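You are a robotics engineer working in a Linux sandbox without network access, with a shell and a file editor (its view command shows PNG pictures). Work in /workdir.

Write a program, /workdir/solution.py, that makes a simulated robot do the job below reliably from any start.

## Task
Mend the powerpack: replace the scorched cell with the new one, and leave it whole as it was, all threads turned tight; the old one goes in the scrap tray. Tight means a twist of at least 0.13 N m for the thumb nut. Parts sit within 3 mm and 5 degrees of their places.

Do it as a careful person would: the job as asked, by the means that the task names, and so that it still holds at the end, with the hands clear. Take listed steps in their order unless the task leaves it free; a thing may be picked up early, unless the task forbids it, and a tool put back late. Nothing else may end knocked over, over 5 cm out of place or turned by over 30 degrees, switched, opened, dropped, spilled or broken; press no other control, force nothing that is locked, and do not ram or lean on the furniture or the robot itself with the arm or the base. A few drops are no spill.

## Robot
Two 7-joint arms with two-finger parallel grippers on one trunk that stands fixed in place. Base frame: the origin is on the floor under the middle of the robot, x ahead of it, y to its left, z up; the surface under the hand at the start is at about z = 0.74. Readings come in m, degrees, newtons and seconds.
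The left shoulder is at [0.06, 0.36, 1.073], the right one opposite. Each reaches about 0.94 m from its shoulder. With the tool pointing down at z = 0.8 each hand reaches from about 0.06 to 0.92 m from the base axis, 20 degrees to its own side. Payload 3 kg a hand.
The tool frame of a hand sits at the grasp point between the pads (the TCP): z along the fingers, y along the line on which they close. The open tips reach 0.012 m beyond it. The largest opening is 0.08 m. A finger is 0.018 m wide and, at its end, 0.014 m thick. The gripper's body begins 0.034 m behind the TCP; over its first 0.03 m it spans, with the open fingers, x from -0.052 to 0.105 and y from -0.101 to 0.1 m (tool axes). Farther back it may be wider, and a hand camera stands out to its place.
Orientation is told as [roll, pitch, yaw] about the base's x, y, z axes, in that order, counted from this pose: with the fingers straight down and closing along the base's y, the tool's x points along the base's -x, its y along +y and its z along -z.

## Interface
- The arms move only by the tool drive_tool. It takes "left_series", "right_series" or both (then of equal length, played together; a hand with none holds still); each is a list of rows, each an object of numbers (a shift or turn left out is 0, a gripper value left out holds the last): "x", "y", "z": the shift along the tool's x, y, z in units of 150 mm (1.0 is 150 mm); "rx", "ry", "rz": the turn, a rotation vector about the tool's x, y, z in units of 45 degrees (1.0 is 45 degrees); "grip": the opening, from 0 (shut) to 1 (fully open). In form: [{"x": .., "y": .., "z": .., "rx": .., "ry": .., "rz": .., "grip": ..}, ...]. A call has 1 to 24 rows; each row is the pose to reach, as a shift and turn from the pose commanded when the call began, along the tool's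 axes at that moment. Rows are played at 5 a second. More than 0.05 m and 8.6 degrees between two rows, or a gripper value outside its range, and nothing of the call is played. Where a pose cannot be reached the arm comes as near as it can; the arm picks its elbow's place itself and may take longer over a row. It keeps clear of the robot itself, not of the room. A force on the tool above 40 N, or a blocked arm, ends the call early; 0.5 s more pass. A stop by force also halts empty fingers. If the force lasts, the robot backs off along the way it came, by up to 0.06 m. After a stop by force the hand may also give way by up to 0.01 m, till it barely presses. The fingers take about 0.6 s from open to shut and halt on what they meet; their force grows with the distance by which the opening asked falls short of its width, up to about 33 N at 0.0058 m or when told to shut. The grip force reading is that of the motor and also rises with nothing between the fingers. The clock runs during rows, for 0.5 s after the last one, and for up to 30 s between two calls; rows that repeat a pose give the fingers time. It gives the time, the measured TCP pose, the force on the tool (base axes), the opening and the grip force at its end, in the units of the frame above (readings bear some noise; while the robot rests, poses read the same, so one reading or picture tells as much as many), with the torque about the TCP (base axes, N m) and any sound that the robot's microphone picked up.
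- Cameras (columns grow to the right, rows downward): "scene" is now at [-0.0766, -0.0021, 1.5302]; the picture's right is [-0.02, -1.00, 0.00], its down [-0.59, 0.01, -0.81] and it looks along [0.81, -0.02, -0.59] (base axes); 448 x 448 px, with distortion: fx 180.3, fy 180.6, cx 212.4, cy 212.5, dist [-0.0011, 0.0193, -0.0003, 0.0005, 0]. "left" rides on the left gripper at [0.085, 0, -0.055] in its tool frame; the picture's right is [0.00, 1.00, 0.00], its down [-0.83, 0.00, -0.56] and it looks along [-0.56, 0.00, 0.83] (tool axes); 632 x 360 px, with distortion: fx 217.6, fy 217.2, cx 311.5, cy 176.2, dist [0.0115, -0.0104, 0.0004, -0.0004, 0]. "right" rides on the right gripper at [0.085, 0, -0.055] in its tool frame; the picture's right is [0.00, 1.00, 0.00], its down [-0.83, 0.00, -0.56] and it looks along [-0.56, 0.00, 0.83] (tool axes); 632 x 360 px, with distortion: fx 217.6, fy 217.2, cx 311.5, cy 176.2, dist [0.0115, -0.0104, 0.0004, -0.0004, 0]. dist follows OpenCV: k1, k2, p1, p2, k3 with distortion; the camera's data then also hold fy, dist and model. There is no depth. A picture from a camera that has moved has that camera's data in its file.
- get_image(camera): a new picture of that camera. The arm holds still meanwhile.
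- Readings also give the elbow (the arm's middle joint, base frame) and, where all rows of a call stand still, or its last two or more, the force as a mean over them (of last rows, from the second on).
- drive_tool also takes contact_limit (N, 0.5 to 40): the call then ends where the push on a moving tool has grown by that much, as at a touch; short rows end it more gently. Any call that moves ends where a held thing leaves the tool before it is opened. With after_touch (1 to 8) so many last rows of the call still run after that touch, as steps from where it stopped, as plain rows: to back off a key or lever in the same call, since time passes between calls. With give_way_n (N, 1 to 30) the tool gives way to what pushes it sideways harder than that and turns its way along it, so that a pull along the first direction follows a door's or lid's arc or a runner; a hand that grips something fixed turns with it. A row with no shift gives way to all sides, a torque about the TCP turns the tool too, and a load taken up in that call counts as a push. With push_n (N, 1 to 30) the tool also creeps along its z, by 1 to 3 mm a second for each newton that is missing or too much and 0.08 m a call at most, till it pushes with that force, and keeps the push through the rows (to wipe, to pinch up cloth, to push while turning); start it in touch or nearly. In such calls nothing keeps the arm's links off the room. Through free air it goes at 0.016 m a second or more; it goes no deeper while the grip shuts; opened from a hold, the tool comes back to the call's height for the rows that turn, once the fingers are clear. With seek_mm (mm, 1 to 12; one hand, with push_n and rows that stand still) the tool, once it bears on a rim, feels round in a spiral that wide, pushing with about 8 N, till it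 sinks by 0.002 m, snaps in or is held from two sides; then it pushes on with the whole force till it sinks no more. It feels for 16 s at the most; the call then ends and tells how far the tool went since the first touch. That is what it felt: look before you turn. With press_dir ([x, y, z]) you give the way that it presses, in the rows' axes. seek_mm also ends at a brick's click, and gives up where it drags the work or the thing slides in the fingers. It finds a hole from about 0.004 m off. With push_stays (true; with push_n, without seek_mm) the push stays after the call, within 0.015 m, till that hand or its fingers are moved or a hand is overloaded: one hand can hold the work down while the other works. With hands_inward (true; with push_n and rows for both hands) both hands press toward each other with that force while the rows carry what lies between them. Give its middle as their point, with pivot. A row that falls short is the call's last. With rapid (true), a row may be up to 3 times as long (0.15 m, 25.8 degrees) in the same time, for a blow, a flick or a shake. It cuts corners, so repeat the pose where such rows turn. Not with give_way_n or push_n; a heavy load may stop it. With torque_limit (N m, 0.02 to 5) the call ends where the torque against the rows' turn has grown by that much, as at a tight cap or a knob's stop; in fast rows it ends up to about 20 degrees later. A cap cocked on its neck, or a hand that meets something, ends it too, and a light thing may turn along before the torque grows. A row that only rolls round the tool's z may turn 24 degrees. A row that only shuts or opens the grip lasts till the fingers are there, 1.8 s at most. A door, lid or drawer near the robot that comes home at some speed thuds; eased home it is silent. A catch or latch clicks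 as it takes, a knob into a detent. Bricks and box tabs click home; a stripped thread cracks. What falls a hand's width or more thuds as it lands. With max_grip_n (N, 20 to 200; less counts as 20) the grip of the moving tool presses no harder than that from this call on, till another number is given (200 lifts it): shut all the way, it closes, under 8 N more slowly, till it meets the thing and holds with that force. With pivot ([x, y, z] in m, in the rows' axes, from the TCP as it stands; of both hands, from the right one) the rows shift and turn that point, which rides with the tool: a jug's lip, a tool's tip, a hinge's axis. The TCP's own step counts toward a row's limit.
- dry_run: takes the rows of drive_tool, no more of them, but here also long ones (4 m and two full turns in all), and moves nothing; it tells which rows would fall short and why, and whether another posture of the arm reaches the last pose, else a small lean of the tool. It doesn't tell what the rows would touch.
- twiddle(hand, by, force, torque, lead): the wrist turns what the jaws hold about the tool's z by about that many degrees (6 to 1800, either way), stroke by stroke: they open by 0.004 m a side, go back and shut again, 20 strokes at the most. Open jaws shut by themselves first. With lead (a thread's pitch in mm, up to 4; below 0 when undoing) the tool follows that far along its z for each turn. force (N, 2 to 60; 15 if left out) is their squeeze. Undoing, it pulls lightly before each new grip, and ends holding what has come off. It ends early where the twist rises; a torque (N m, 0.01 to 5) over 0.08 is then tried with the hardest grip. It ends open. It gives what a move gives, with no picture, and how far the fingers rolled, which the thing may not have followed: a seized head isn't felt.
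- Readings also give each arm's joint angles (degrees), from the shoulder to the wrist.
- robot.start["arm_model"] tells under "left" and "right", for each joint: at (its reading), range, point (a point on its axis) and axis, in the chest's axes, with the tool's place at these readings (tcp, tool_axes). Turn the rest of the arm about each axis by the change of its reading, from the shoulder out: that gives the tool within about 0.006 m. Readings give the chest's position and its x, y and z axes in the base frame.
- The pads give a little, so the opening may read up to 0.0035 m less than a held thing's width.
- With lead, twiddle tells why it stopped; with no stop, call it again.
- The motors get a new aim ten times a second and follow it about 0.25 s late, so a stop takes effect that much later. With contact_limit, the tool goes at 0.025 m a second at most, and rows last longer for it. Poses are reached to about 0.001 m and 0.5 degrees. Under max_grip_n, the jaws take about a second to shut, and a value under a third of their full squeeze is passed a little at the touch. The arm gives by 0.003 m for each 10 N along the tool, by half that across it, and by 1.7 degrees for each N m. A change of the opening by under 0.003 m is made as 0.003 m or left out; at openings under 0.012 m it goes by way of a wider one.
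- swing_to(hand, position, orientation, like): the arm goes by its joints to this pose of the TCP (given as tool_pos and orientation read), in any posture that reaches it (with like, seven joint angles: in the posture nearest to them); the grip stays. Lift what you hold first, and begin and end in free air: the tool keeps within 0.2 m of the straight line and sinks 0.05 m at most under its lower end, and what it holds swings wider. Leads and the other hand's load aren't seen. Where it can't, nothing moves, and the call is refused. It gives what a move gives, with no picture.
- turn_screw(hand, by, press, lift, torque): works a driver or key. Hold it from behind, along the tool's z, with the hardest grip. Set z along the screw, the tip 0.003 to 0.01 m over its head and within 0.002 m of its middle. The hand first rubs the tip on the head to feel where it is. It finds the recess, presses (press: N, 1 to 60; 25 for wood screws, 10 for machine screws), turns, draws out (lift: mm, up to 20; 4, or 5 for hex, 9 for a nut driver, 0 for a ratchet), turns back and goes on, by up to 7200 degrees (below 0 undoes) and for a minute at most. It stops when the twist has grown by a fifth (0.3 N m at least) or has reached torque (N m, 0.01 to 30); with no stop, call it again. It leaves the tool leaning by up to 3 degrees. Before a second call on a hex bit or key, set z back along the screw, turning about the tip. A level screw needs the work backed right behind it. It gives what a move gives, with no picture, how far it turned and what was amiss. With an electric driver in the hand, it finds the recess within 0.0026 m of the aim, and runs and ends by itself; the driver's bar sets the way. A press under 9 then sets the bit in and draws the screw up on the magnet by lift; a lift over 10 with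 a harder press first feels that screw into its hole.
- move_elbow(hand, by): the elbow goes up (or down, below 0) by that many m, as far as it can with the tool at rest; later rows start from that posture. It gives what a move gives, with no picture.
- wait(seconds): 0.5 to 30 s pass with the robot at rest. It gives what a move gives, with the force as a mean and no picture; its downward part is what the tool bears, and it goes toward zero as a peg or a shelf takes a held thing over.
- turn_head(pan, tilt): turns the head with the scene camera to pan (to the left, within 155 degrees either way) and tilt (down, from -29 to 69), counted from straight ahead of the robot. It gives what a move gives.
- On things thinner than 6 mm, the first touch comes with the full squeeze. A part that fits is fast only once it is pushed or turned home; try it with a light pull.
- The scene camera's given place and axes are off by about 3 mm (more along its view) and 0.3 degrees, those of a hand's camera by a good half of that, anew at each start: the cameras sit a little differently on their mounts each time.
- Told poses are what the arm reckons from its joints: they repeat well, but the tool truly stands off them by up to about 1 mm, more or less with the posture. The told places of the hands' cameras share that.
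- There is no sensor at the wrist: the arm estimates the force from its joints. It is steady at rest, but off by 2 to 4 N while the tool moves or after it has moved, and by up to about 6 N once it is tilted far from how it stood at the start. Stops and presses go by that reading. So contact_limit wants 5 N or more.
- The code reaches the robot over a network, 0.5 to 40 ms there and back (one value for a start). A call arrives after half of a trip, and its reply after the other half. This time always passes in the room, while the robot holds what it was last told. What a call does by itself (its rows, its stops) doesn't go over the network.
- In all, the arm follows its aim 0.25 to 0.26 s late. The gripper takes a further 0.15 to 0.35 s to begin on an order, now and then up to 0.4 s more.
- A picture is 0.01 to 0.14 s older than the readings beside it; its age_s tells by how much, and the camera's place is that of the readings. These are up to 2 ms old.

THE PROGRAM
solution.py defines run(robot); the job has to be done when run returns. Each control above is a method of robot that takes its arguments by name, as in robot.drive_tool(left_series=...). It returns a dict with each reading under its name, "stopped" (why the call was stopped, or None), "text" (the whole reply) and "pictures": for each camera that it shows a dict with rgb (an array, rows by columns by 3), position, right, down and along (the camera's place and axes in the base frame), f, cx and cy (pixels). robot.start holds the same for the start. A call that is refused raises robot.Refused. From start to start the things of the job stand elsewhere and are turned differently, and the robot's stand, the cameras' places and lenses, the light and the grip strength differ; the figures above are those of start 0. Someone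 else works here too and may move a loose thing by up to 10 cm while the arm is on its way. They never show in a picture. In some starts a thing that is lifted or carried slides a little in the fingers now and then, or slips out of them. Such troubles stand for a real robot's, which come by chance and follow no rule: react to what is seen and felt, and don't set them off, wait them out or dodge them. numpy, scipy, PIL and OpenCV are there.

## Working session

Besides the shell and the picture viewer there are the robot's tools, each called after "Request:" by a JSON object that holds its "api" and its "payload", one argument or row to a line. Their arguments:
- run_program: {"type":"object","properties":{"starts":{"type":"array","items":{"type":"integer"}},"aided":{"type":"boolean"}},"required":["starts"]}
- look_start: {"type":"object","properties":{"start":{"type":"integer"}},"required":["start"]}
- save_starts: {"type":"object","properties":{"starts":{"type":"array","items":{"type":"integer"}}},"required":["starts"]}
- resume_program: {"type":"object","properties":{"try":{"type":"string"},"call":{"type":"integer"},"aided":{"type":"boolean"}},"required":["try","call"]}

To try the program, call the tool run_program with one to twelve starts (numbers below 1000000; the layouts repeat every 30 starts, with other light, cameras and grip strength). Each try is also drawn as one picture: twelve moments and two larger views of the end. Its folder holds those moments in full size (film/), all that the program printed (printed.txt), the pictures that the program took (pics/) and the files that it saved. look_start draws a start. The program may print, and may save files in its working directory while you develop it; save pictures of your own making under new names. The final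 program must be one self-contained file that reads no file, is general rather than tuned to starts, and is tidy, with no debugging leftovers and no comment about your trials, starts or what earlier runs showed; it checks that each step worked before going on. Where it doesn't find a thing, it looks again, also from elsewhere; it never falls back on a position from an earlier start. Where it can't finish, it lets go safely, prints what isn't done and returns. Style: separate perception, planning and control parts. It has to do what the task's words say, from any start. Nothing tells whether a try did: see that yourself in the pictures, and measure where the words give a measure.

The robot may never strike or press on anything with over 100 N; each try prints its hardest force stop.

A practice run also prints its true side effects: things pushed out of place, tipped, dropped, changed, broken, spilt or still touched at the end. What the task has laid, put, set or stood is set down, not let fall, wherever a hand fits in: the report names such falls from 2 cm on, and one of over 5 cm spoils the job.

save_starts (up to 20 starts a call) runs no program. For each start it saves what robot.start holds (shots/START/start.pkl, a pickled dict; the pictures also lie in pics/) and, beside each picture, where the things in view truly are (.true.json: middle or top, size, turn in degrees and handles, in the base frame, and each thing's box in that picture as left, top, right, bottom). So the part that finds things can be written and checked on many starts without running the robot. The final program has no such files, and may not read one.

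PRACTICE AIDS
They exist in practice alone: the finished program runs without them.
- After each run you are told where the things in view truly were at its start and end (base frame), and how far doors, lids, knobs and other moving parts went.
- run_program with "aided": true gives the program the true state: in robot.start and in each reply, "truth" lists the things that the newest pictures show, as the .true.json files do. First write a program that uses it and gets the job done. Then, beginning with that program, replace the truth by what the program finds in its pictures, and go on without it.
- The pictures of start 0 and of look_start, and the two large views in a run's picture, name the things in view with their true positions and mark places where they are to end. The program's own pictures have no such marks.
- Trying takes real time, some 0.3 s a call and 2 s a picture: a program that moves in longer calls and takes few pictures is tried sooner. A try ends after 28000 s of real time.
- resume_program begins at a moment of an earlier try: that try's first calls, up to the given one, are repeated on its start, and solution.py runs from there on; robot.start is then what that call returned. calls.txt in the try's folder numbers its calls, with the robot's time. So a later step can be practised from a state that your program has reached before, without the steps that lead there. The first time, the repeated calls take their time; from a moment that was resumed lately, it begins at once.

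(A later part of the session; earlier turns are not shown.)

```bash
cd /workdir; cat > tab.py <<'E'
import json,pickle
for s in range(30):
    T={}
    for c in ['scene','left','right']:
        for x in json.load(open(f'shots/{s}/pics/000_{c}.true.json'))['things']:
            p=tuple(x.get('centre',x.get('top')))
            T[(x['name'],p)]=x
    d=pickle.load(open(f'shots/{s}/start.pkl','rb'))
    print('==',s,d['left_tool_pos'],d['right_tool_pos'],d['head pan, tilt'],d['left_orientation'],d['right_orientation'],d['chest position'])
    for (n,p),x in sorted(T.items()):
        if 'keycap' in n: continue
        if any(k in n for k in ['cell','lid','nut','tray','pack']): print('   ',n,p,x['size'],x['yaw'],x.get('tilt'),x.get('foot_top_z'))
    print('    others:',sorted(set(n for n,p in T if not any(k in n for k in ['cell','lid','nut','tray','pack']))))
E
python3 tab.py
```

```text
== 0 [0.6819, 0.136, 1.0042] [0.6131, -0.334, 1.0522] [-1.4, 36.0] [0.0, 0.0, 0.0] [0.0, 0.0, 0.0] [-0.0001, 0.0, 1.0732]
    cell frame (0.613, -0.095, 0.81) [0.146, 0.034, 0.009] -90.0 0 [0.806, 0.815]
    cell stand (0.613, 0.055, 0.751) [0.05, 0.05, 0.022] -90.0 0 [0.74, 0.762]
    contact lid (0.613, -0.095, 0.822) [0.156, 0.044, 0.015] -90.0 0 [0.815, 0.83]
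    new cell (0.534, -0.098, 0.773) [0.018, 0.018, 0.066] 146.0 0 [0.74, 0.806]
    scrap tray (0.528, 0.032, 0.744) [0.068, 0.092] 3.0 None None
    thumb nut (0.613, -0.158, 0.836) [0.021, 0.021, 0.013] -90.0 0 [0.83, 0.843]
    thumb nut (0.613, -0.032, 0.836) [0.021, 0.021, 0.013] -90.0 0 [0.83, 0.843]
    others: ['black knob', 'grey keycap', 'lens fluid bottle', 'orange keycap', 'swab tube', 'teal keycap']
== 1 [0.543, 0.1765, 1.0858] [0.4976, -0.2715, 1.037] [-7.2, 59.7] [0.0, 0.0, 0.1] [0.0, 0.0, 0.1] [-0.0, 0.0001, 1.0729]
    battery cell (0.563, -0.079, 0.781) [0.018, 0.018, 0.066] -90.0 0 [0.748, 0.814]
    battery cell (0.563, -0.034, 0.781) [0.018, 0.018, 0.066] -90.0 0 [0.748, 0.814]
    battery cell (0.563, -0.011, 0.781) [0.018, 0.018, 0.066] -90.0 0 [0.748, 0.814]
    cell frame (0.563, -0.045, 0.81) [0.146, 0.034, 0.009] -90.0 0 [0.806, 0.815]
    contact lid (0.563, -0.045, 0.822) [0.156, 0.044, 0.015] -90.0 0 [0.815, 0.83]
    new cell (0.443, 0.103, 0.773) [0.018, 0.018, 0.066] 100.0 0 [0.74, 0.806]
    scorched cell (0.563, -0.056, 0.781) [0.018, 0.018, 0.066] -90.0 0 [0.748, 0.814]
    scrap tray (0.585, -0.195, 0.744) [0.068, 0.092] -90.0 None None
    thumb nut (0.563, -0.108, 0.836) [0.021, 0.021, 0.013] -90.0 0 [0.83, 0.843]
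    thumb nut (0.563, 0.018, 0.836) [0.021, 0.021, 0.013] -90.0 0 [0.83, 0.843]
    others: ['air blower', 'cleaning caddy', 'lens fluid bottle', 'putty pot', 'red lens brush', 'swab tube']
== 2 [0.666, 0.1815, 1.0169] [0.6274, -0.3082, 1.0848] [-9.2, 54.4] [0.0, 0.0, 0.1] [0.0, 0.0, 0.0] [0.0, -0.0002, 1.073]
    cell frame (0.613, -0.045, 0.81) [0.146, 0.034, 0.009] -90.0 0 [0.806, 0.815]
    cell stand (0.613, 0.105, 0.751) [0.05, 0.05, 0.022] -90.0 0 [0.74, 0.762]
    contact lid (0.613, -0.045, 0.822) [0.156, 0.044, 0.015] -90.0 0 [0.815, 0.83]
    new cell (0.729, 0.021, 0.773) [0.018, 0.018, 0.066] 128.0 0 [0.74, 0.806]
    scrap tray (0.635, -0.195, 0.744) [0.068, 0.092] -90.0 None None
    thumb nut (0.613, -0.108, 0.836) [0.021, 0.021, 0.013] -90.0 0 [0.83, 0.843]
    thumb nut (0.613, 0.018, 0.836) [0.021, 0.021, 0.013] -90.0 0 [0.83, 0.843]
    others: ['black knob', 'grey keycap', 'lens fluid bottle', 'orange keycap', 'swab tube', 'teal keycap']
== 3 [0.5203, 0.397, 1.012] [0.5624, -0.1289, 0.9982] [4.2, 53.3] [0.0, 0.1, 0.0] [0.1, 0.0, 0.1] [0.0001, 0.0, 1.073]
    cell frame (0.513, 0.055, 0.81) [0.146, 0.034, 0.009] -90.0 0 [0.806, 0.815]
    contact lid (0.513, 0.055, 0.822) [0.156, 0.044, 0.015] -90.0 0 [0.815, 0.83]
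    new cell (0.463, 0.266, 0.773) [0.018, 0.018, 0.066] 59.0 0 [0.74, 0.806]
    scrap tray (0.468, -0.091, 0.744) [0.068, 0.092] 11.0 None None
    scrap tray (0.468, -0.091, 0.752) [0.075, 0.1, 0.025] 11.0 0 [0.74, 0.765]
    thumb nut (0.513, -0.008, 0.836) [0.021, 0.021, 0.013] -90.0 0 [0.83, 0.843]
    thumb nut (0.513, 0.118, 0.836) [0.021, 0.021, 0.013] -90.0 0 [0.83, 0.843]
    others: ['cleaning caddy', 'grey keycap', 'lens fluid bottle', 'orange keycap', 'swab tube', 'teal keycap']
== 4 [0.6165, 0.2278, 1.077] [0.5119, -0.181, 1.0561] [-3.1, 51.1] [0.0, 0.0, 0.0] [0.0, 0.0, 0.0] [0.0, -0.0001, 1.073]
    battery cell (0.613, -0.029, 0.781) [0.018, 0.018, 0.066] -90.0 0 [0.748, 0.814]
    battery cell (0.613, 0.016, 0.781) [0.018, 0.018, 0.066] -90.0 0 [0.748, 0.814]
    battery cell (0.613, 0.039, 0.781) [0.018, 0.018, 0.066] -90.0 0 [0.748, 0.814]
    cell frame (0.613, 0.005, 0.81) [0.146, 0.034, 0.009] -90.0 0 [0.806, 0.815]
    contact lid (0.613, 0.005, 0.822) [0.156, 0.044, 0.015] -90.0 0 [0.815, 0.83]
    new cell (0.448, 0.121, 0.773) [0.018, 0.018, 0.066] 37.0 0 [0.74, 0.806]
    scorched cell (0.613, -0.006, 0.781) [0.018, 0.018, 0.066] -90.0 0 [0.748, 0.814]
    scrap tray (0.614, -0.144, 0.744) [0.068, 0.092] -107.0 None None
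    scrap tray (0.614, -0.144, 0.752) [0.075, 0.1, 0.025] -107.0 0 [0.74, 0.765]
    thumb nut (0.613, -0.058, 0.836) [0.021, 0.021, 0.013] -90.0 0 [0.83, 0.843]
    thumb nut (0.613, 0.068, 0.836) [0.021, 0.021, 0.013] -90.0 0 [0.83, 0.843]
    others: ['air blower', 'lens fluid bottle', 'orange keycap', 'red lens brush', 'swab tube']
== 5 [0.4798, 0.2576, 1.0508] [0.5112, -0.219, 1.031] [-4.2, 50.8] [0.0, 0.0, -0.1] [0.0, 0.0, 0.0] [0.0001, 0.0001, 1.073]
    battery cell (0.563, 0.021, 0.781) [0.018, 0.018, 0.066] -90.0 0 [0.748, 0.814]
    battery cell (0.563, 0.066, 0.781) [0.018, 0.018, 0.066] -90.0 0 [0.748, 0.814]
    battery cell (0.563, 0.089, 0.781) [0.018, 0.018, 0.066] -90.0 0 [0.748, 0.814]
    cell frame (0.563, 0.055, 0.81) [0.146, 0.034, 0.009] -90.0 0 [0.806, 0.815]
    contact lid (0.563, 0.055, 0.822) [0.156, 0.044, 0.015] -90.0 0 [0.815, 0.83]
    new cell (0.466, -0.009, 0.773) [0.018, 0.018, 0.066] 30.0 0 [0.74, 0.806]
    scorched cell (0.563, 0.044, 0.781) [0.018, 0.018, 0.066] -90.0 0 [0.748, 0.814]
    scrap tray (0.597, -0.095, 0.744) [0.068, 0.092] 168.0 None None
    thumb nut (0.563, -0.008, 0.836) [0.021, 0.021, 0.013] -90.0 0 [0.83, 0.843]
    thumb nut (0.563, 0.118, 0.836) [0.021, 0.021, 0.013] -90.0 0 [0.83, 0.843]
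    others: ['air blower', 'cleaning caddy', 'lens fluid bottle', 'putty pot', 'red lens brush', 'swab tube']
== 6 [0.4978, 0.2074, 1.0303] [0.6468, -0.2211, 1.0276] [-1.5, 50.6] [0.0, 0.1, 0.0] [0.0, 0.0, 0.1] [0.0001, 0.0, 1.0731]
    cell stand (0.513, 0.155, 0.751) [0.05, 0.05, 0.022] -90.0 0 [0.74, 0.762]
    contact lid (0.513, 0.005, 0.822) [0.156, 0.044, 0.015] -90.0 0 [0.815, 0.83]
    new cell (0.351, 0.109, 0.773) [0.018, 0.018, 0.066] 143.0 0 [0.74, 0.806]
    scrap tray (0.535, -0.145, 0.744) [0.068, 0.092] -90.0 None None
    scrap tray (0.535, -0.145, 0.752) [0.075, 0.1, 0.025] -90.0 0 [0.74, 0.765]
    thumb nut (0.513, -0.058, 0.836) [0.021, 0.021, 0.013] -90.0 0 [0.83, 0.843]
    thumb nut (0.513, 0.068, 0.836) [0.021, 0.021, 0.013] -90.0 0 [0.83, 0.843]
    others: ['cleaning caddy', 'green cloth', 'grey keycap', 'orange keycap', 'swab tube', 'teal keycap']
== 7 [0.517, 0.2235, 1.0281] [0.6132, -0.2115, 1.0095] [-3.7, 46.8] [0.0, 0.0, 0.0] [0.0, -0.1, 0.0] [0.0, 0.0001, 1.0729]
    battery cell (0.613, -0.029, 0.781) [0.018, 0.018, 0.066] -90.0 0 [0.748, 0.814]
    battery cell (0.613, 0.016, 0.781) [0.018, 0.018, 0.066] -90.0 0 [0.748, 0.814]
    battery cell (0.613, 0.039, 0.781) [0.018, 0.018, 0.066] -90.0 0 [0.748, 0.814]
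    cell frame (0.613, 0.005, 0.81) [0.146, 0.034, 0.009] -90.0 0 [0.806, 0.815]
    contact lid (0.613, 0.005, 0.822) [0.156, 0.044, 0.015] -90.0 0 [0.815, 0.83]
    new cell (0.723, 0.049, 0.773) [0.018, 0.018, 0.066] -110.0 0 [0.74, 0.806]
    scorched cell (0.613, -0.006, 0.781) [0.018, 0.018, 0.066] -90.0 0 [0.748, 0.814]
    scrap tray (0.635, -0.145, 0.744) [0.068, 0.092] -90.0 None None
    scrap tray (0.635, -0.145, 0.752) [0.075, 0.1, 0.025] -90.0 0 [0.74, 0.765]
    thumb nut (0.613, -0.058, 0.836) [0.021, 0.021, 0.013] -90.0 0 [0.83, 0.843]
    thumb nut (0.613, 0.068, 0.836) [0.021, 0.021, 0.013] -90.0 0 [0.83, 0.843]
    others: ['cleaning caddy', 'lens fluid bottle', 'putty pot', 'red lens brush', 'swab tube']
== 8 [0.4819, 0.2044, 1.0684] [0.5927, -0.1276, 1.0212] [7.9, 36.0] [0.0, 0.0, 0.0] [0.0, 0.0, 0.0] [0.0, -0.0, 1.0731]
    battery cell (0.563, 0.021, 0.781) [0.018, 0.018, 0.066] -90.0 0 [0.748, 0.814]
    battery cell (0.563, 0.066, 0.781) [0.018, 0.018, 0.066] -90.0 0 [0.748, 0.814]
    battery cell (0.563, 0.089, 0.781) [0.018, 0.018, 0.066] -90.0 0 [0.748, 0.814]
    cell stand (0.563, 0.205, 0.751) [0.05, 0.05, 0.022] -90.0 0 [0.74, 0.762]
    contact lid (0.563, 0.055, 0.822) [0.156, 0.044, 0.015] -90.0 0 [0.815, 0.83]
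    new cell (0.62, 0.14, 0.773) [0.018, 0.018, 0.066] -51.0 0 [0.74, 0.806]
    powerpack base (0.563, 0.055, 0.79) [0.156, 0.056, 0.099] -90.0 0 [0.74, 0.839]
    scorched cell (0.563, 0.044, 0.781) [0.018, 0.018, 0.066] -90.0 0 [0.748, 0.814]
    scrap tray (0.593, -0.102, 0.744) [0.068, 0.092] 178.0 None None
    scrap tray (0.593, -0.102, 0.752) [0.075, 0.1, 0.025] 178.0 0 [0.74, 0.765]
    thumb nut (0.563, -0.008, 0.836) [0.021, 0.021, 0.013] -90.0 0 [0.83, 0.843]
    thumb nut (0.563, 0.118, 0.836) [0.021, 0.021, 0.013] -90.0 0 [0.83, 0.843]
    others: ['cleaning caddy', 'lens fluid bottle', 'red lens brush', 'swab tube']
== 9 [0.533, 0.2588, 1.0252] [0.5526, -0.1673, 1.0289] [-16.9, 63.0] [0.0, -0.1, 0.1] [0.0, 0.0, 0.1] [0.0, 0.0, 1.073]
    cell frame (0.513, 0.005, 0.81) [0.146, 0.034, 0.009] -90.0 0 [0.806, 0.815]
    cell stand (0.513, 0.155, 0.751) [0.05, 0.05, 0.022] -90.0 0 [0.74, 0.762]
    contact lid (0.513, 0.005, 0.822) [0.156, 0.044, 0.015] -90.0 0 [0.815, 0.83]
    new cell (0.6, 0.039, 0.773) [0.018, 0.018, 0.066] -91.0 0 [0.74, 0.806]
    scrap tray (0.611, -0.068, 0.744) [0.068, 0.092] -157.0 None None
    scrap tray (0.611, -0.068, 0.752) [0.075, 0.1, 0.025] -157.0 0 [0.74, 0.765]
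    thumb nut (0.513, -0.058, 0.836) [0.021, 0.021, 0.013] -90.0 0 [0.83, 0.843]
    thumb nut (0.513, 0.068, 0.836) [0.021, 0.021, 0.013] -90.0 0 [0.83, 0.843]
    others: ['black knob', 'grey keycap', 'orange keycap', 'swab tube', 'teal keycap']
== 10 [0.6126, 0.2595, 1.027] [0.6439, -0.2045, 1.065] [2.2, 51.7] [0.0, 0.0, 0.1] [0.0, 0.0, 0.0] [0.0004, -0.0, 1.073]
    cell frame (0.513, 0.005, 0.81) [0.146, 0.034, 0.009] -90.0 0 [0.806, 0.815]
    cell stand (0.513, 0.155, 0.751) [0.05, 0.05, 0.022] -90.0 0 [0.74, 0.762]
    contact lid (0.513, 0.005, 0.822) [0.156, 0.044, 0.015] -90.0 0 [0.815, 0.83]
    new cell (0.418, 0.023, 0.773) [0.018, 0.018, 0.066] 156.0 0 [0.74, 0.806]
    scrap tray (0.535, -0.145, 0.744) [0.068, 0.092] -90.0 None None
    scrap tray (0.535, -0.145, 0.752) [0.075, 0.1, 0.025] -90.0 0 [0.74, 0.765]
    thumb nut (0.513, -0.058, 0.836) [0.021, 0.021, 0.013] -90.0 0 [0.83, 0.843]
    thumb nut (0.513, 0.068, 0.836) [0.021, 0.021, 0.013] -90.0 0 [0.83, 0.843]
    others: ['black knob', 'circuit board', 'grey keycap', 'orange keycap', 'teal keycap']
== 11 [0.4857, 0.2014, 1.0825] [0.6451, -0.2386, 1.0175] [6.9, 50.8] [0.0, 0.0, 0.0] [0.0, -0.1, 0.0] [-0.0, -0.0001, 1.0731]
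    cell frame (0.563, 0.055, 0.81) [0.146, 0.034, 0.009] -90.0 0 [0.806, 0.815]
    cell stand (0.563, 0.205, 0.751) [0.05, 0.05, 0.022] -90.0 0 [0.74, 0.762]
    contact lid (0.563, 0.055, 0.822) [0.156, 0.044, 0.015] -90.0 0 [0.815, 0.83]
    new cell (0.5, -0.029, 0.773) [0.018, 0.018, 0.066] -102.0 0 [0.74, 0.806]
    scrap tray (0.585, -0.095, 0.744) [0.068, 0.092] -90.0 None None
    scrap tray (0.585, -0.095, 0.752) [0.075, 0.1, 0.025] -90.0 0 [0.74, 0.765]
    thumb nut (0.563, -0.008, 0.836) [0.021, 0.021, 0.013] -90.0 0 [0.83, 0.843]
    thumb nut (0.563, 0.118, 0.836) [0.021, 0.021, 0.013] -90.0 0 [0.83, 0.843]
    others: ['air blower', 'cleaning caddy', 'green cloth', 'lens fluid bottle', 'putty pot', 'red lens brush', 'screen spray', 'swab tube']
== 12 [0.5394, 0.2228, 1.0872] [0.4753, -0.2415, 1.0203] [5.3, 36.9] [-0.1, -0.1, 0.1] [0.0, 0.0, 0.0] [0.0001, 0.0, 1.073]
    battery cell (0.563, -0.079, 0.781) [0.018, 0.018, 0.066] -90.0 0 [0.748, 0.814]
    battery cell (0.563, -0.034, 0.781) [0.018, 0.018, 0.066] -90.0 0 [0.748, 0.814]
    battery cell (0.563, -0.011, 0.781) [0.018, 0.018, 0.066] -90.0 0 [0.748, 0.814]
    cell frame (0.563, -0.045, 0.81) [0.146, 0.034, 0.009] -90.0 0 [0.806, 0.815]
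    contact lid (0.563, -0.045, 0.822) [0.156, 0.044, 0.015] -90.0 0 [0.815, 0.83]
    new cell (0.555, 0.188, 0.773) [0.018, 0.018, 0.066] 158.0 0 [0.74, 0.806]
    scorched cell (0.563, -0.056, 0.781) [0.018, 0.018, 0.066] -90.0 0 [0.748, 0.814]
    scrap tray (0.656, -0.09, 0.744) [0.068, 0.092] -8.0 None None
    thumb nut (0.563, -0.108, 0.836) [0.021, 0.021, 0.013] -90.0 0 [0.83, 0.843]
    thumb nut (0.563, 0.018, 0.836) [0.021, 0.021, 0.013] -90.0 0 [0.83, 0.843]
    others: ['air blower', 'cleaning caddy', 'lens fluid bottle', 'putty pot', 'red lens brush', 'swab tube']
== 13 [0.4867, 0.2212, 1.0907] [0.6648, -0.2174, 1.0733] [-2.7, 49.2] [0.0, 0.0, 0.0] [0.0, 0.0, 0.0] [-0.0, 0.0, 1.0729]
    cell stand (0.513, 0.155, 0.751) [0.05, 0.05, 0.022] -90.0 0 [0.74, 0.762]
    contact lid (0.513, 0.005, 0.822) [0.156, 0.044, 0.015] -90.0 0 [0.815, 0.83]
    new cell (0.589, 0.152, 0.773) [0.018, 0.018, 0.066] -136.0 0 [0.74, 0.806]
    powerpack leaflet (0.832, 0.023, 0.873) [0.42, 0.193, 0.265] -81.0 0 [0.74, 1.005]
    scrap tray (0.535, -0.145, 0.744) [0.068, 0.092] -90.0 None None
    scrap tray (0.535, -0.145, 0.752) [0.075, 0.1, 0.025] -90.0 0 [0.74, 0.765]
    thumb nut (0.513, -0.058, 0.836) [0.021, 0.021, 0.013] -90.0 0 [0.83, 0.843]
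    thumb nut (0.513, 0.068, 0.836) [0.021, 0.021, 0.013] -90.0 0 [0.83, 0.843]
    others: ['green cloth', 'grey keycap', 'orange keycap', 'swab tube', 'teal keycap']
== 14 [0.6474, 0.1964, 1.1036] [0.5466, -0.3274, 1.0509] [-5.6, 39.4] [0.0, 0.0, 0.1] [0.0, 0.0, 0.0] [0.0, -0.0001, 1.0731]
    cell frame (0.563, -0.045, 0.81) [0.146, 0.034, 0.009] -90.0 0 [0.806, 0.815]
    contact lid (0.563, -0.045, 0.822) [0.156, 0.044, 0.015] -90.0 0 [0.815, 0.83]
    new cell (0.666, -0.006, 0.773) [0.018, 0.018, 0.066] 140.0 0 [0.74, 0.806]
    scrap tray (0.48, -0.031, 0.744) [0.068, 0.092] -173.0 None None
    thumb nut (0.563, -0.108, 0.836) [0.021, 0.021, 0.013] -90.0 0 [0.83, 0.843]
    thumb nut (0.563, 0.018, 0.836) [0.021, 0.021, 0.013] -90.0 0 [0.83, 0.843]
    others: ['air blower', 'cleaning caddy', 'grey keycap', 'lens fluid bottle', 'orange keycap', 'putty pot', 'red lens brush', 'screen spray', 'swab tube']
== 15 [0.5128, 0.1337, 1.0354] [0.5623, -0.3108, 1.1036] [0.7, 55.9] [0.0, 0.0, 0.0] [0.0, -0.1, 0.1] [-0.0002, 0.0001, 1.0729]
    battery cell (0.563, -0.129, 0.781) [0.018, 0.018, 0.066] -90.0 0 [0.748, 0.814]
    battery cell (0.563, -0.084, 0.781) [0.018, 0.018, 0.066] -90.0 0 [0.748, 0.814]
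    battery cell (0.563, -0.061, 0.781) [0.018, 0.018, 0.066] -90.0 0 [0.748, 0.814]
    cell frame (0.563, -0.095, 0.81) [0.146, 0.034, 0.009] -90.0 0 [0.806, 0.815]
    cell stand (0.563, 0.055, 0.751) [0.05, 0.05, 0.022] -90.0 0 [0.74, 0.762]
    contact lid (0.563, -0.095, 0.822) [0.156, 0.044, 0.015] -90.0 0 [0.815, 0.83]
    new cell (0.5, -0.096, 0.773) [0.018, 0.018, 0.066] 167.0 0 [0.74, 0.806]
    scrap tray (0.585, -0.245, 0.744) [0.068, 0.092] -90.0 None None
    thumb nut (0.563, -0.158, 0.836) [0.021, 0.021, 0.013] -90.0 0 [0.83, 0.843]
    thumb nut (0.563, -0.032, 0.836) [0.021, 0.021, 0.013] -90.0 0 [0.83, 0.843]
    others: ['grey keycap', 'orange keycap', 'swab tube', 'teal keycap']
== 16 [0.6108, 0.1619, 1.0262] [0.4509, -0.2671, 1.0225] [-9.8, 50.3] [0.0, 0.0, 0.0] [-0.1, 0.0, 0.1] [-0.0001, 0.0001, 1.073]
    battery cell (0.513, -0.079, 0.781) [0.018, 0.018, 0.066] -90.0 0 [0.748, 0.814]
    battery cell (0.513, -0.034, 0.781) [0.018, 0.018, 0.066] -90.0 0 [0.748, 0.814]
    battery cell (0.513, -0.011, 0.781) [0.018, 0.018, 0.066] -90.0 0 [0.748, 0.814]
    contact lid (0.513, -0.045, 0.822) [0.156, 0.044, 0.015] -90.0 0 [0.815, 0.83]
    new cell (0.438, 0.028, 0.773) [0.018, 0.018, 0.066] 106.0 0 [0.74, 0.806]
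    scorched cell (0.513, -0.056, 0.781) [0.018, 0.018, 0.066] -90.0 0 [0.748, 0.814]
    scrap tray (0.468, -0.194, 0.744) [0.068, 0.092] 60.0 None None
    scrap tray (0.468, -0.194, 0.752) [0.075, 0.1, 0.025] 60.0 0 [0.74, 0.765]
    thumb nut (0.513, -0.108, 0.836) [0.021, 0.021, 0.013] -90.0 0 [0.83, 0.843]
    thumb nut (0.513, 0.018, 0.836) [0.021, 0.021, 0.013] -90.0 0 [0.83, 0.843]
    others: ['grey keycap', 'lens fluid bottle', 'orange keycap', 'red lens brush', 'swab tube']
== 17 [0.542, 0.1768, 1.0393] [0.5953, -0.34, 1.0177] [5.0, 48.5] [0.0, -0.1, -0.2] [0.0, 0.0, 0.0] [-0.0002, 0.0, 1.073]
    cell frame (0.563, -0.045, 0.81) [0.146, 0.034, 0.009] -90.0 0 [0.806, 0.815]
    cell stand (0.563, 0.105, 0.751) [0.05, 0.05, 0.022] -90.0 0 [0.74, 0.762]
    contact lid (0.563, -0.045, 0.822) [0.156, 0.044, 0.015] -90.0 0 [0.815, 0.83]
    new cell (0.506, 0.086, 0.773) [0.018, 0.018, 0.066] 154.0 0 [0.74, 0.806]
    scrap tray (0.467, -0.098, 0.744) [0.068, 0.092] 15.0 None None
    thumb nut (0.563, -0.108, 0.836) [0.021, 0.021, 0.013] -90.0 0 [0.83, 0.843]
    thumb nut (0.563, 0.018, 0.836) [0.021, 0.021, 0.013] -90.0 0 [0.83, 0.843]
    others: ['cleaning caddy', 'grey keycap', 'lens fluid bottle', 'orange keycap', 'putty pot', 'swab tube', 'teal keycap']
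== 18 [0.5976, 0.3535, 1.0565] [0.6604, -0.2243, 1.0688] [-1.4, 59.1] [0.0, 0.0, 0.0] [0.0, 0.0, 0.0] [-0.0003, 0.0001, 1.073]
    cell frame (0.513, 0.055, 0.81) [0.146, 0.034, 0.009] -90.0 0 [0.806, 0.815]
    cell stand (0.513, 0.205, 0.751) [0.05, 0.05, 0.022] -90.0 0 [0.74, 0.762]
    contact lid (0.513, 0.055, 0.822) [0.156, 0.044, 0.015] -90.0 0 [0.815, 0.83]
    new cell (0.637, 0.163, 0.773) [0.018, 0.018, 0.066] 169.0 0 [0.74, 0.806]
    scrap tray (0.535, -0.095, 0.744) [0.068, 0.092] -90.0 None None
    thumb nut (0.513, -0.008, 0.836) [0.021, 0.021, 0.013] -90.0 0 [0.83, 0.843]
    thumb nut (0.513, 0.118, 0.836) [0.021, 0.021, 0.013] -90.0 0 [0.83, 0.843]
    others: ['black knob', 'circuit board', 'green cloth', 'grey keycap', 'orange keycap', 'teal keycap']
== 19 [0.5158, 0.3184, 1.0417] [0.6448, -0.1546, 1.0545] [16.1, 42.8] [0.0, 0.0, -0.1] [0.0, 0.0, 0.0] [-0.0001, -0.0001, 1.0732]
    cell frame (0.563, 0.105, 0.81) [0.146, 0.034, 0.009] -90.0 0 [0.806, 0.815]
    cell stand (0.563, 0.255, 0.751) [0.05, 0.05, 0.022] -90.0 0 [0.74, 0.762]
    contact lid (0.563, 0.105, 0.822) [0.156, 0.044, 0.015] -90.0 0 [0.815, 0.83]
    new cell (0.662, 0.259, 0.773) [0.018, 0.018, 0.066] -54.0 0 [0.74, 0.806]
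    scrap tray (0.542, -0.041, 0.744) [0.068, 0.092] -66.0 None None
    scrap tray (0.542, -0.041, 0.752) [0.075, 0.1, 0.025] -66.0 0 [0.74, 0.765]
    thumb nut (0.563, 0.042, 0.836) [0.021, 0.021, 0.013] -90.0 0 [0.83, 0.843]
    thumb nut (0.563, 0.168, 0.836) [0.021, 0.021, 0.013] -90.0 0 [0.83, 0.843]
    others: ['cleaning caddy', 'grey keycap', 'lens fluid bottle', 'orange keycap', 'swab tube', 'teal keycap']
== 20 [0.6457, 0.2254, 1.08] [0.4551, -0.2965, 1.0739] [-15.3, 46.9] [0.0, -0.1, 0.0] [0.0, 0.0, 0.1] [0.0001, 0.0001, 1.0729]
    battery cell (0.563, -0.079, 0.781) [0.018, 0.018, 0.066] -90.0 0 [0.748, 0.814]
    battery cell (0.563, -0.034, 0.781) [0.018, 0.018, 0.066] -90.0 0 [0.748, 0.814]
    battery cell (0.563, -0.011, 0.781) [0.018, 0.018, 0.066] -90.0 0 [0.748, 0.814]
    cell frame (0.563, -0.045, 0.81) [0.146, 0.034, 0.009] -90.0 0 [0.806, 0.815]
    contact lid (0.563, -0.045, 0.822) [0.156, 0.044, 0.015] -90.0 0 [0.815, 0.83]
    new cell (0.661, -0.089, 0.773) [0.018, 0.018, 0.066] -42.0 0 [0.74, 0.806]
    scorched cell (0.563, -0.056, 0.781) [0.018, 0.018, 0.066] -90.0 0 [0.748, 0.814]
    scrap tray (0.585, -0.195, 0.744) [0.068, 0.092] -90.0 None None
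    thumb nut (0.563, -0.108, 0.836) [0.021, 0.021, 0.013] -90.0 0 [0.83, 0.843]
    thumb nut (0.563, 0.018, 0.836) [0.021, 0.021, 0.013] -90.0 0 [0.83, 0.843]
    others: ['air blower', 'lens fluid bottle', 'putty pot', 'red lens brush', 'screen spray', 'swab tube']
== 21 [0.5398, 0.3686, 1.074] [0.5613, -0.177, 1.0997] [-0.8, 36.6] [0.0, 0.0, 0.0] [0.0, 0.0, 0.0] [0.0001, 0.0, 1.0728]
    cell stand (0.513, 0.255, 0.751) [0.05, 0.05, 0.022] -90.0 0 [0.74, 0.762]
    contact lid (0.513, 0.105, 0.822) [0.156, 0.044, 0.015] -90.0 0 [0.815, 0.83]
    new cell (0.6, 0.086, 0.773) [0.018, 0.018, 0.066] 167.0 0 [0.74, 0.806]
    scrap tray (0.535, -0.045, 0.744) [0.068, 0.092] -90.0 None None
    thumb nut (0.513, 0.042, 0.836) [0.021, 0.021, 0.013] -90.0 0 [0.83, 0.843]
    thumb nut (0.513, 0.168, 0.836) [0.021, 0.021, 0.013] -90.0 0 [0.83, 0.843]
    others: ['black knob', 'cleaning caddy', 'grey keycap', 'lens fluid bottle', 'orange keycap', 'swab tube', 'teal keycap']
== 22 [0.5274, 0.1712, 1.0928] [0.5404, -0.2632, 1.0534] [10.2, 63.0] [0.0, 0.0, -0.1] [0.0, 0.0, 0.0] [-0.0, -0.0, 1.0731]
    cell frame (0.563, -0.095, 0.81) [0.146, 0.034, 0.009] -90.0 0 [0.806, 0.815]
    contact lid (0.563, -0.095, 0.822) [0.156, 0.044, 0.015] -90.0 0 [0.815, 0.83]
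    new cell (0.491, 0.012, 0.773) [0.018, 0.018, 0.066] -101.0 0 [0.74, 0.806]
    powerpack base (0.563, -0.095, 0.79) [0.156, 0.056, 0.099] -90.0 0 [0.74, 0.839]
    scrap tray (0.467, -0.108, 0.744) [0.068, 0.092] 98.0 None None
    scrap tray (0.467, -0.108, 0.752) [0.075, 0.1, 0.025] 98.0 0 [0.74, 0.765]
    thumb nut (0.563, -0.158, 0.836) [0.021, 0.021, 0.013] -90.0 0 [0.83, 0.843]
    thumb nut (0.563, -0.032, 0.836) [0.021, 0.021, 0.013] -90.0 0 [0.83, 0.843]
    others: ['air blower', 'cleaning caddy', 'grey keycap', 'lens fluid bottle', 'orange keycap', 'putty pot', 'red lens brush', 'swab tube']
== 23 [0.5172, 0.2828, 1.0401] [0.5058, -0.0958, 1.0518] [11.1, 39.9] [0.0, 0.0, 0.0] [0.0, 0.1, 0.1] [0.0002, 0.0003, 1.073]
    cell frame (0.563, 0.105, 0.81) [0.146, 0.034, 0.009] -90.0 0 [0.806, 0.815]
    cell stand (0.563, 0.255, 0.751) [0.05, 0.05, 0.022] -90.0 0 [0.74, 0.762]
    contact lid (0.563, 0.105, 0.822) [0.156, 0.044, 0.015] -90.0 0 [0.815, 0.83]
    new cell (0.466, 0.157, 0.773) [0.018, 0.018, 0.066] -65.0 0 [0.74, 0.806]
    scrap tray (0.612, -0.035, 0.744) [0.068, 0.092] -77.0 None None
    scrap tray (0.612, -0.035, 0.752) [0.075, 0.1, 0.025] -77.0 0 [0.74, 0.765]
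    thumb nut (0.563, 0.042, 0.836) [0.021, 0.021, 0.013] -90.0 0 [0.83, 0.843]
    thumb nut (0.563, 0.168, 0.836) [0.021, 0.021, 0.013] -90.0 0 [0.83, 0.843]
    others: ['air blower', 'cleaning caddy', 'grey keycap', 'lens fluid bottle', 'orange keycap', 'red lens brush', 'swab tube']
== 24 [0.6011, 0.3408, 1.0712] [0.5707, -0.1775, 1.0361] [3.7, 50.8] [-0.1, 0.0, 0.1] [0.0, 0.0, 0.1] [0.0002, -0.0001, 1.0731]
    cell frame (0.513, 0.005, 0.81) [0.146, 0.034, 0.009] -90.0 0 [0.806, 0.815]
    contact lid (0.513, 0.005, 0.822) [0.156, 0.044, 0.015] -90.0 0 [0.815, 0.83]
    new cell (0.451, 0.112, 0.773) [0.018, 0.018, 0.066] 92.0 0 [0.74, 0.806]
    powerpack base (0.513, 0.005, 0.79) [0.156, 0.056, 0.099] -90.0 0 [0.74, 0.839]
    scrap tray (0.535, -0.145, 0.744) [0.068, 0.092] -90.0 None None
    scrap tray (0.535, -0.145, 0.752) [0.075, 0.1, 0.025] -90.0 0 [0.74, 0.765]
    thumb nut (0.513, -0.058, 0.836) [0.021, 0.021, 0.013] -90.0 0 [0.83, 0.843]
    thumb nut (0.513, 0.068, 0.836) [0.021, 0.021, 0.013] -90.0 0 [0.83, 0.843]
    others: ['black knob', 'cleaning caddy', 'grey keycap', 'lens fluid bottle', 'orange keycap', 'swab tube', 'teal keycap']
== 25 [0.594, 0.3127, 1.0093] [0.5074, -0.1955, 1.0859] [11.5, 48.3] [0.0, 0.0, 0.1] [-0.1, 0.0, 0.3] [-0.0, 0.0, 1.0732]
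    battery cell (0.613, -0.029, 0.781) [0.018, 0.018, 0.066] -90.0 0 [0.748, 0.814]
    battery cell (0.613, 0.017, 0.781) [0.018, 0.018, 0.066] -90.0 0 [0.748, 0.814]
    battery cell (0.613, 0.039, 0.781) [0.018, 0.018, 0.066] -90.0 0 [0.748, 0.814]
    cell frame (0.613, 0.005, 0.81) [0.146, 0.034, 0.009] -90.0 0 [0.806, 0.815]
    contact lid (0.613, 0.005, 0.822) [0.156, 0.044, 0.015] -90.0 0 [0.815, 0.83]
    new cell (0.517, 0.173, 0.773) [0.018, 0.018, 0.066] 72.0 0 [0.74, 0.806]
    scorched cell (0.613, -0.006, 0.781) [0.018, 0.018, 0.066] -90.0 0 [0.748, 0.814]
    scrap tray (0.524, 0.006, 0.744) [0.068, 0.092] 11.0 None None
    thumb nut (0.613, -0.058, 0.836) [0.021, 0.021, 0.013] -90.0 0 [0.83, 0.843]
    thumb nut (0.613, 0.068, 0.836) [0.021, 0.021, 0.013] -90.0 0 [0.83, 0.843]
    others: ['grey keycap', 'orange keycap', 'teal keycap']
== 26 [0.4792, 0.2225, 1.0415] [0.5617, -0.278, 1.0137] [-1.2, 52.5] [0.0, 0.0, 0.0] [0.0, 0.0, 0.0] [0.0001, -0.0001, 1.0731]
    cell frame (0.513, -0.045, 0.81) [0.146, 0.034, 0.009] -90.0 0 [0.806, 0.815]
    cell stand (0.513, 0.105, 0.751) [0.05, 0.05, 0.022] -90.0 0 [0.74, 0.762]
    contact lid (0.513, -0.045, 0.822) [0.156, 0.044, 0.015] -90.0 0 [0.815, 0.83]
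    new cell (0.447, 0.139, 0.773) [0.018, 0.018, 0.066] -64.0 0 [0.74, 0.806]
    scrap tray (0.535, -0.195, 0.744) [0.068, 0.092] -90.0 None None
    scrap tray (0.535, -0.195, 0.752) [0.075, 0.1, 0.025] -90.0 0 [0.74, 0.765]
    thumb nut (0.513, -0.108, 0.836) [0.021, 0.021, 0.013] -90.0 0 [0.83, 0.843]
    thumb nut (0.513, 0.018, 0.836) [0.021, 0.021, 0.013] -90.0 0 [0.83, 0.843]
    others: ['cleaning caddy', 'grey keycap', 'lens fluid bottle', 'orange keycap', 'putty pot', 'swab tube', 'teal keycap']
== 27 [0.5501, 0.2428, 1.1019] [0.5295, -0.2031, 1.0399] [-10.6, 55.8] [0.2, 0.0, -0.1] [0.0, 0.1, 0.0] [-0.0, 0.0, 1.0729]
    cell frame (0.563, 0.055, 0.81) [0.146, 0.034, 0.009] -90.0 0 [0.806, 0.815]
    cell stand (0.563, 0.205, 0.751) [0.05, 0.05, 0.022] -90.0 0 [0.74, 0.762]
    contact lid (0.563, 0.055, 0.822) [0.156, 0.044, 0.015] -90.0 0 [0.815, 0.83]
    new cell (0.487, 0.138, 0.773) [0.018, 0.018, 0.066] -27.0 0 [0.74, 0.806]
    scrap tray (0.585, -0.095, 0.744) [0.068, 0.092] -90.0 None None
    scrap tray (0.585, -0.095, 0.752) [0.075, 0.1, 0.025] -90.0 0 [0.74, 0.765]
    thumb nut (0.563, -0.008, 0.836) [0.021, 0.021, 0.013] -90.0 0 [0.83, 0.843]
    thumb nut (0.563, 0.118, 0.836) [0.021, 0.021, 0.013] -90.0 0 [0.83, 0.843]
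    others: ['air blower', 'cleaning caddy', 'lens fluid bottle', 'orange keycap', 'putty pot', 'red lens brush', 'screen spray', 'swab tube']
== 28 [0.4911, 0.2064, 1.0052] [0.4916, -0.2229, 1.0975] [-7.9, 48.9] [0.0, 0.0, 0.0] [0.2, 0.0, -0.3] [0.0001, -0.0, 1.073]
    cell frame (0.513, -0.045, 0.81) [0.146, 0.034, 0.009] -90.0 0 [0.806, 0.815]
    cell stand (0.513, 0.105, 0.751) [0.05, 0.05, 0.022] -90.0 0 [0.74, 0.762]
    contact lid (0.513, -0.045, 0.822) [0.156, 0.044, 0.015] -90.0 0 [0.815, 0.83]
    new cell (0.624, 0.092, 0.773) [0.018, 0.018, 0.066] 33.0 0 [0.74, 0.806]
    scrap tray (0.513, -0.192, 0.744) [0.068, 0.092] 62.0 None None
    thumb nut (0.513, -0.108, 0.836) [0.021, 0.021, 0.013] -90.0 0 [0.83, 0.843]
    thumb nut (0.513, 0.018, 0.836) [0.021, 0.021, 0.013] -90.0 0 [0.83, 0.843]
    others: ['black knob', 'grey keycap', 'keypad base', 'orange keycap', 'swab tube', 'teal keycap']
== 29 [0.4152, 0.3212, 1.0774] [0.5032, -0.1295, 1.0432] [1.9, 39.8] [-0.1, 0.1, 0.1] [0.0, 0.0, 0.0] [0.0001, -0.0002, 1.0729]
    battery cell (0.563, 0.071, 0.781) [0.018, 0.018, 0.066] -90.0 0 [0.748, 0.814]
    battery cell (0.563, 0.116, 0.781) [0.018, 0.018, 0.066] -90.0 0 [0.748, 0.814]
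    battery cell (0.563, 0.139, 0.781) [0.018, 0.018, 0.066] -90.0 0 [0.748, 0.814]
    cell frame (0.563, 0.105, 0.81) [0.146, 0.034, 0.009] -90.0 0 [0.806, 0.815]
    contact lid (0.563, 0.105, 0.822) [0.156, 0.044, 0.015] -90.0 0 [0.815, 0.83]
    new cell (0.489, 0.217, 0.773) [0.018, 0.018, 0.066] 7.0 0 [0.74, 0.806]
    scorched cell (0.563, 0.094, 0.781) [0.018, 0.018, 0.066] -90.0 0 [0.748, 0.814]
    scrap tray (0.572, -0.041, 0.744) [0.068, 0.092] 177.0 None None
    thumb nut (0.563, 0.042, 0.836) [0.021, 0.021, 0.013] -90.0 0 [0.83, 0.843]
    thumb nut (0.563, 0.168, 0.836) [0.021, 0.021, 0.013] -90.0 0 [0.83, 0.843]
    others: ['air blower', 'cleaning caddy', 'lens fluid bottle', 'putty pot', 'red lens brush', 'swab tube']
```

```bash
cd /workdir; mkdir -p v; cat > mont.py <<'E'
import cv2,sys,numpy as np
def mont(files,cols,scale=1.0,crop=None,out='v/m.png',label=True):
    ims=[]
    for f in files:
        im=cv2.imread(f) if isinstance(f,str) else f
        if crop: im=im[crop[1]:crop[3],crop[0]:crop[2]]
        im=cv2.resize(im,None,fx=scale,fy=scale,interpolation=cv2.INTER_CUBIC if scale>1 else cv2.INTER_AREA)
        if label and isinstance(f,str): cv2.putText(im,f[-34:],(2,12),0,0.4,(0,255,255),1)
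        ims.append(im)
    h=max(i.shape[0] for i in ims); w=max(i.shape[1] for i in ims)
    rows=(len(ims)+cols-1)//cols
    M=np.zeros((rows*h,cols*w,3),np.uint8)
    for k,i in enumerate(ims):
        r,c=divmod(k,cols); M[r*h:r*h+i.shape[0],c*w:c*w+i.shape[1]]=i
    cv2.imwrite(out,M)
if __name__=='__main__':
    import argparse
    p=argparse.ArgumentParser(); p.add_argument('files',nargs='+'); p.add_argument('-c',type=int,default=2); p.add_argument('-s',type=float,default=1); p.add_argument('-o',default='v/m.png'); p.add_argument('--crop',type=int,nargs=4)
    a=p.parse_args(); mont(a.files,a.c,a.s,a.crop,a.o)
E
python3 mont.py shots/{1,4,8,9,13,16}/pics/000_scene.png -c 3 -s 2.2 --crop 90 90 350 330 -o v/a.png
python3 mont.py shots/{4,16}/pics/000_right.png shots/{8,13}/pics/000_left.png -c 2 -s 1.5 -o v/b.png
```

```text
(no output)
```

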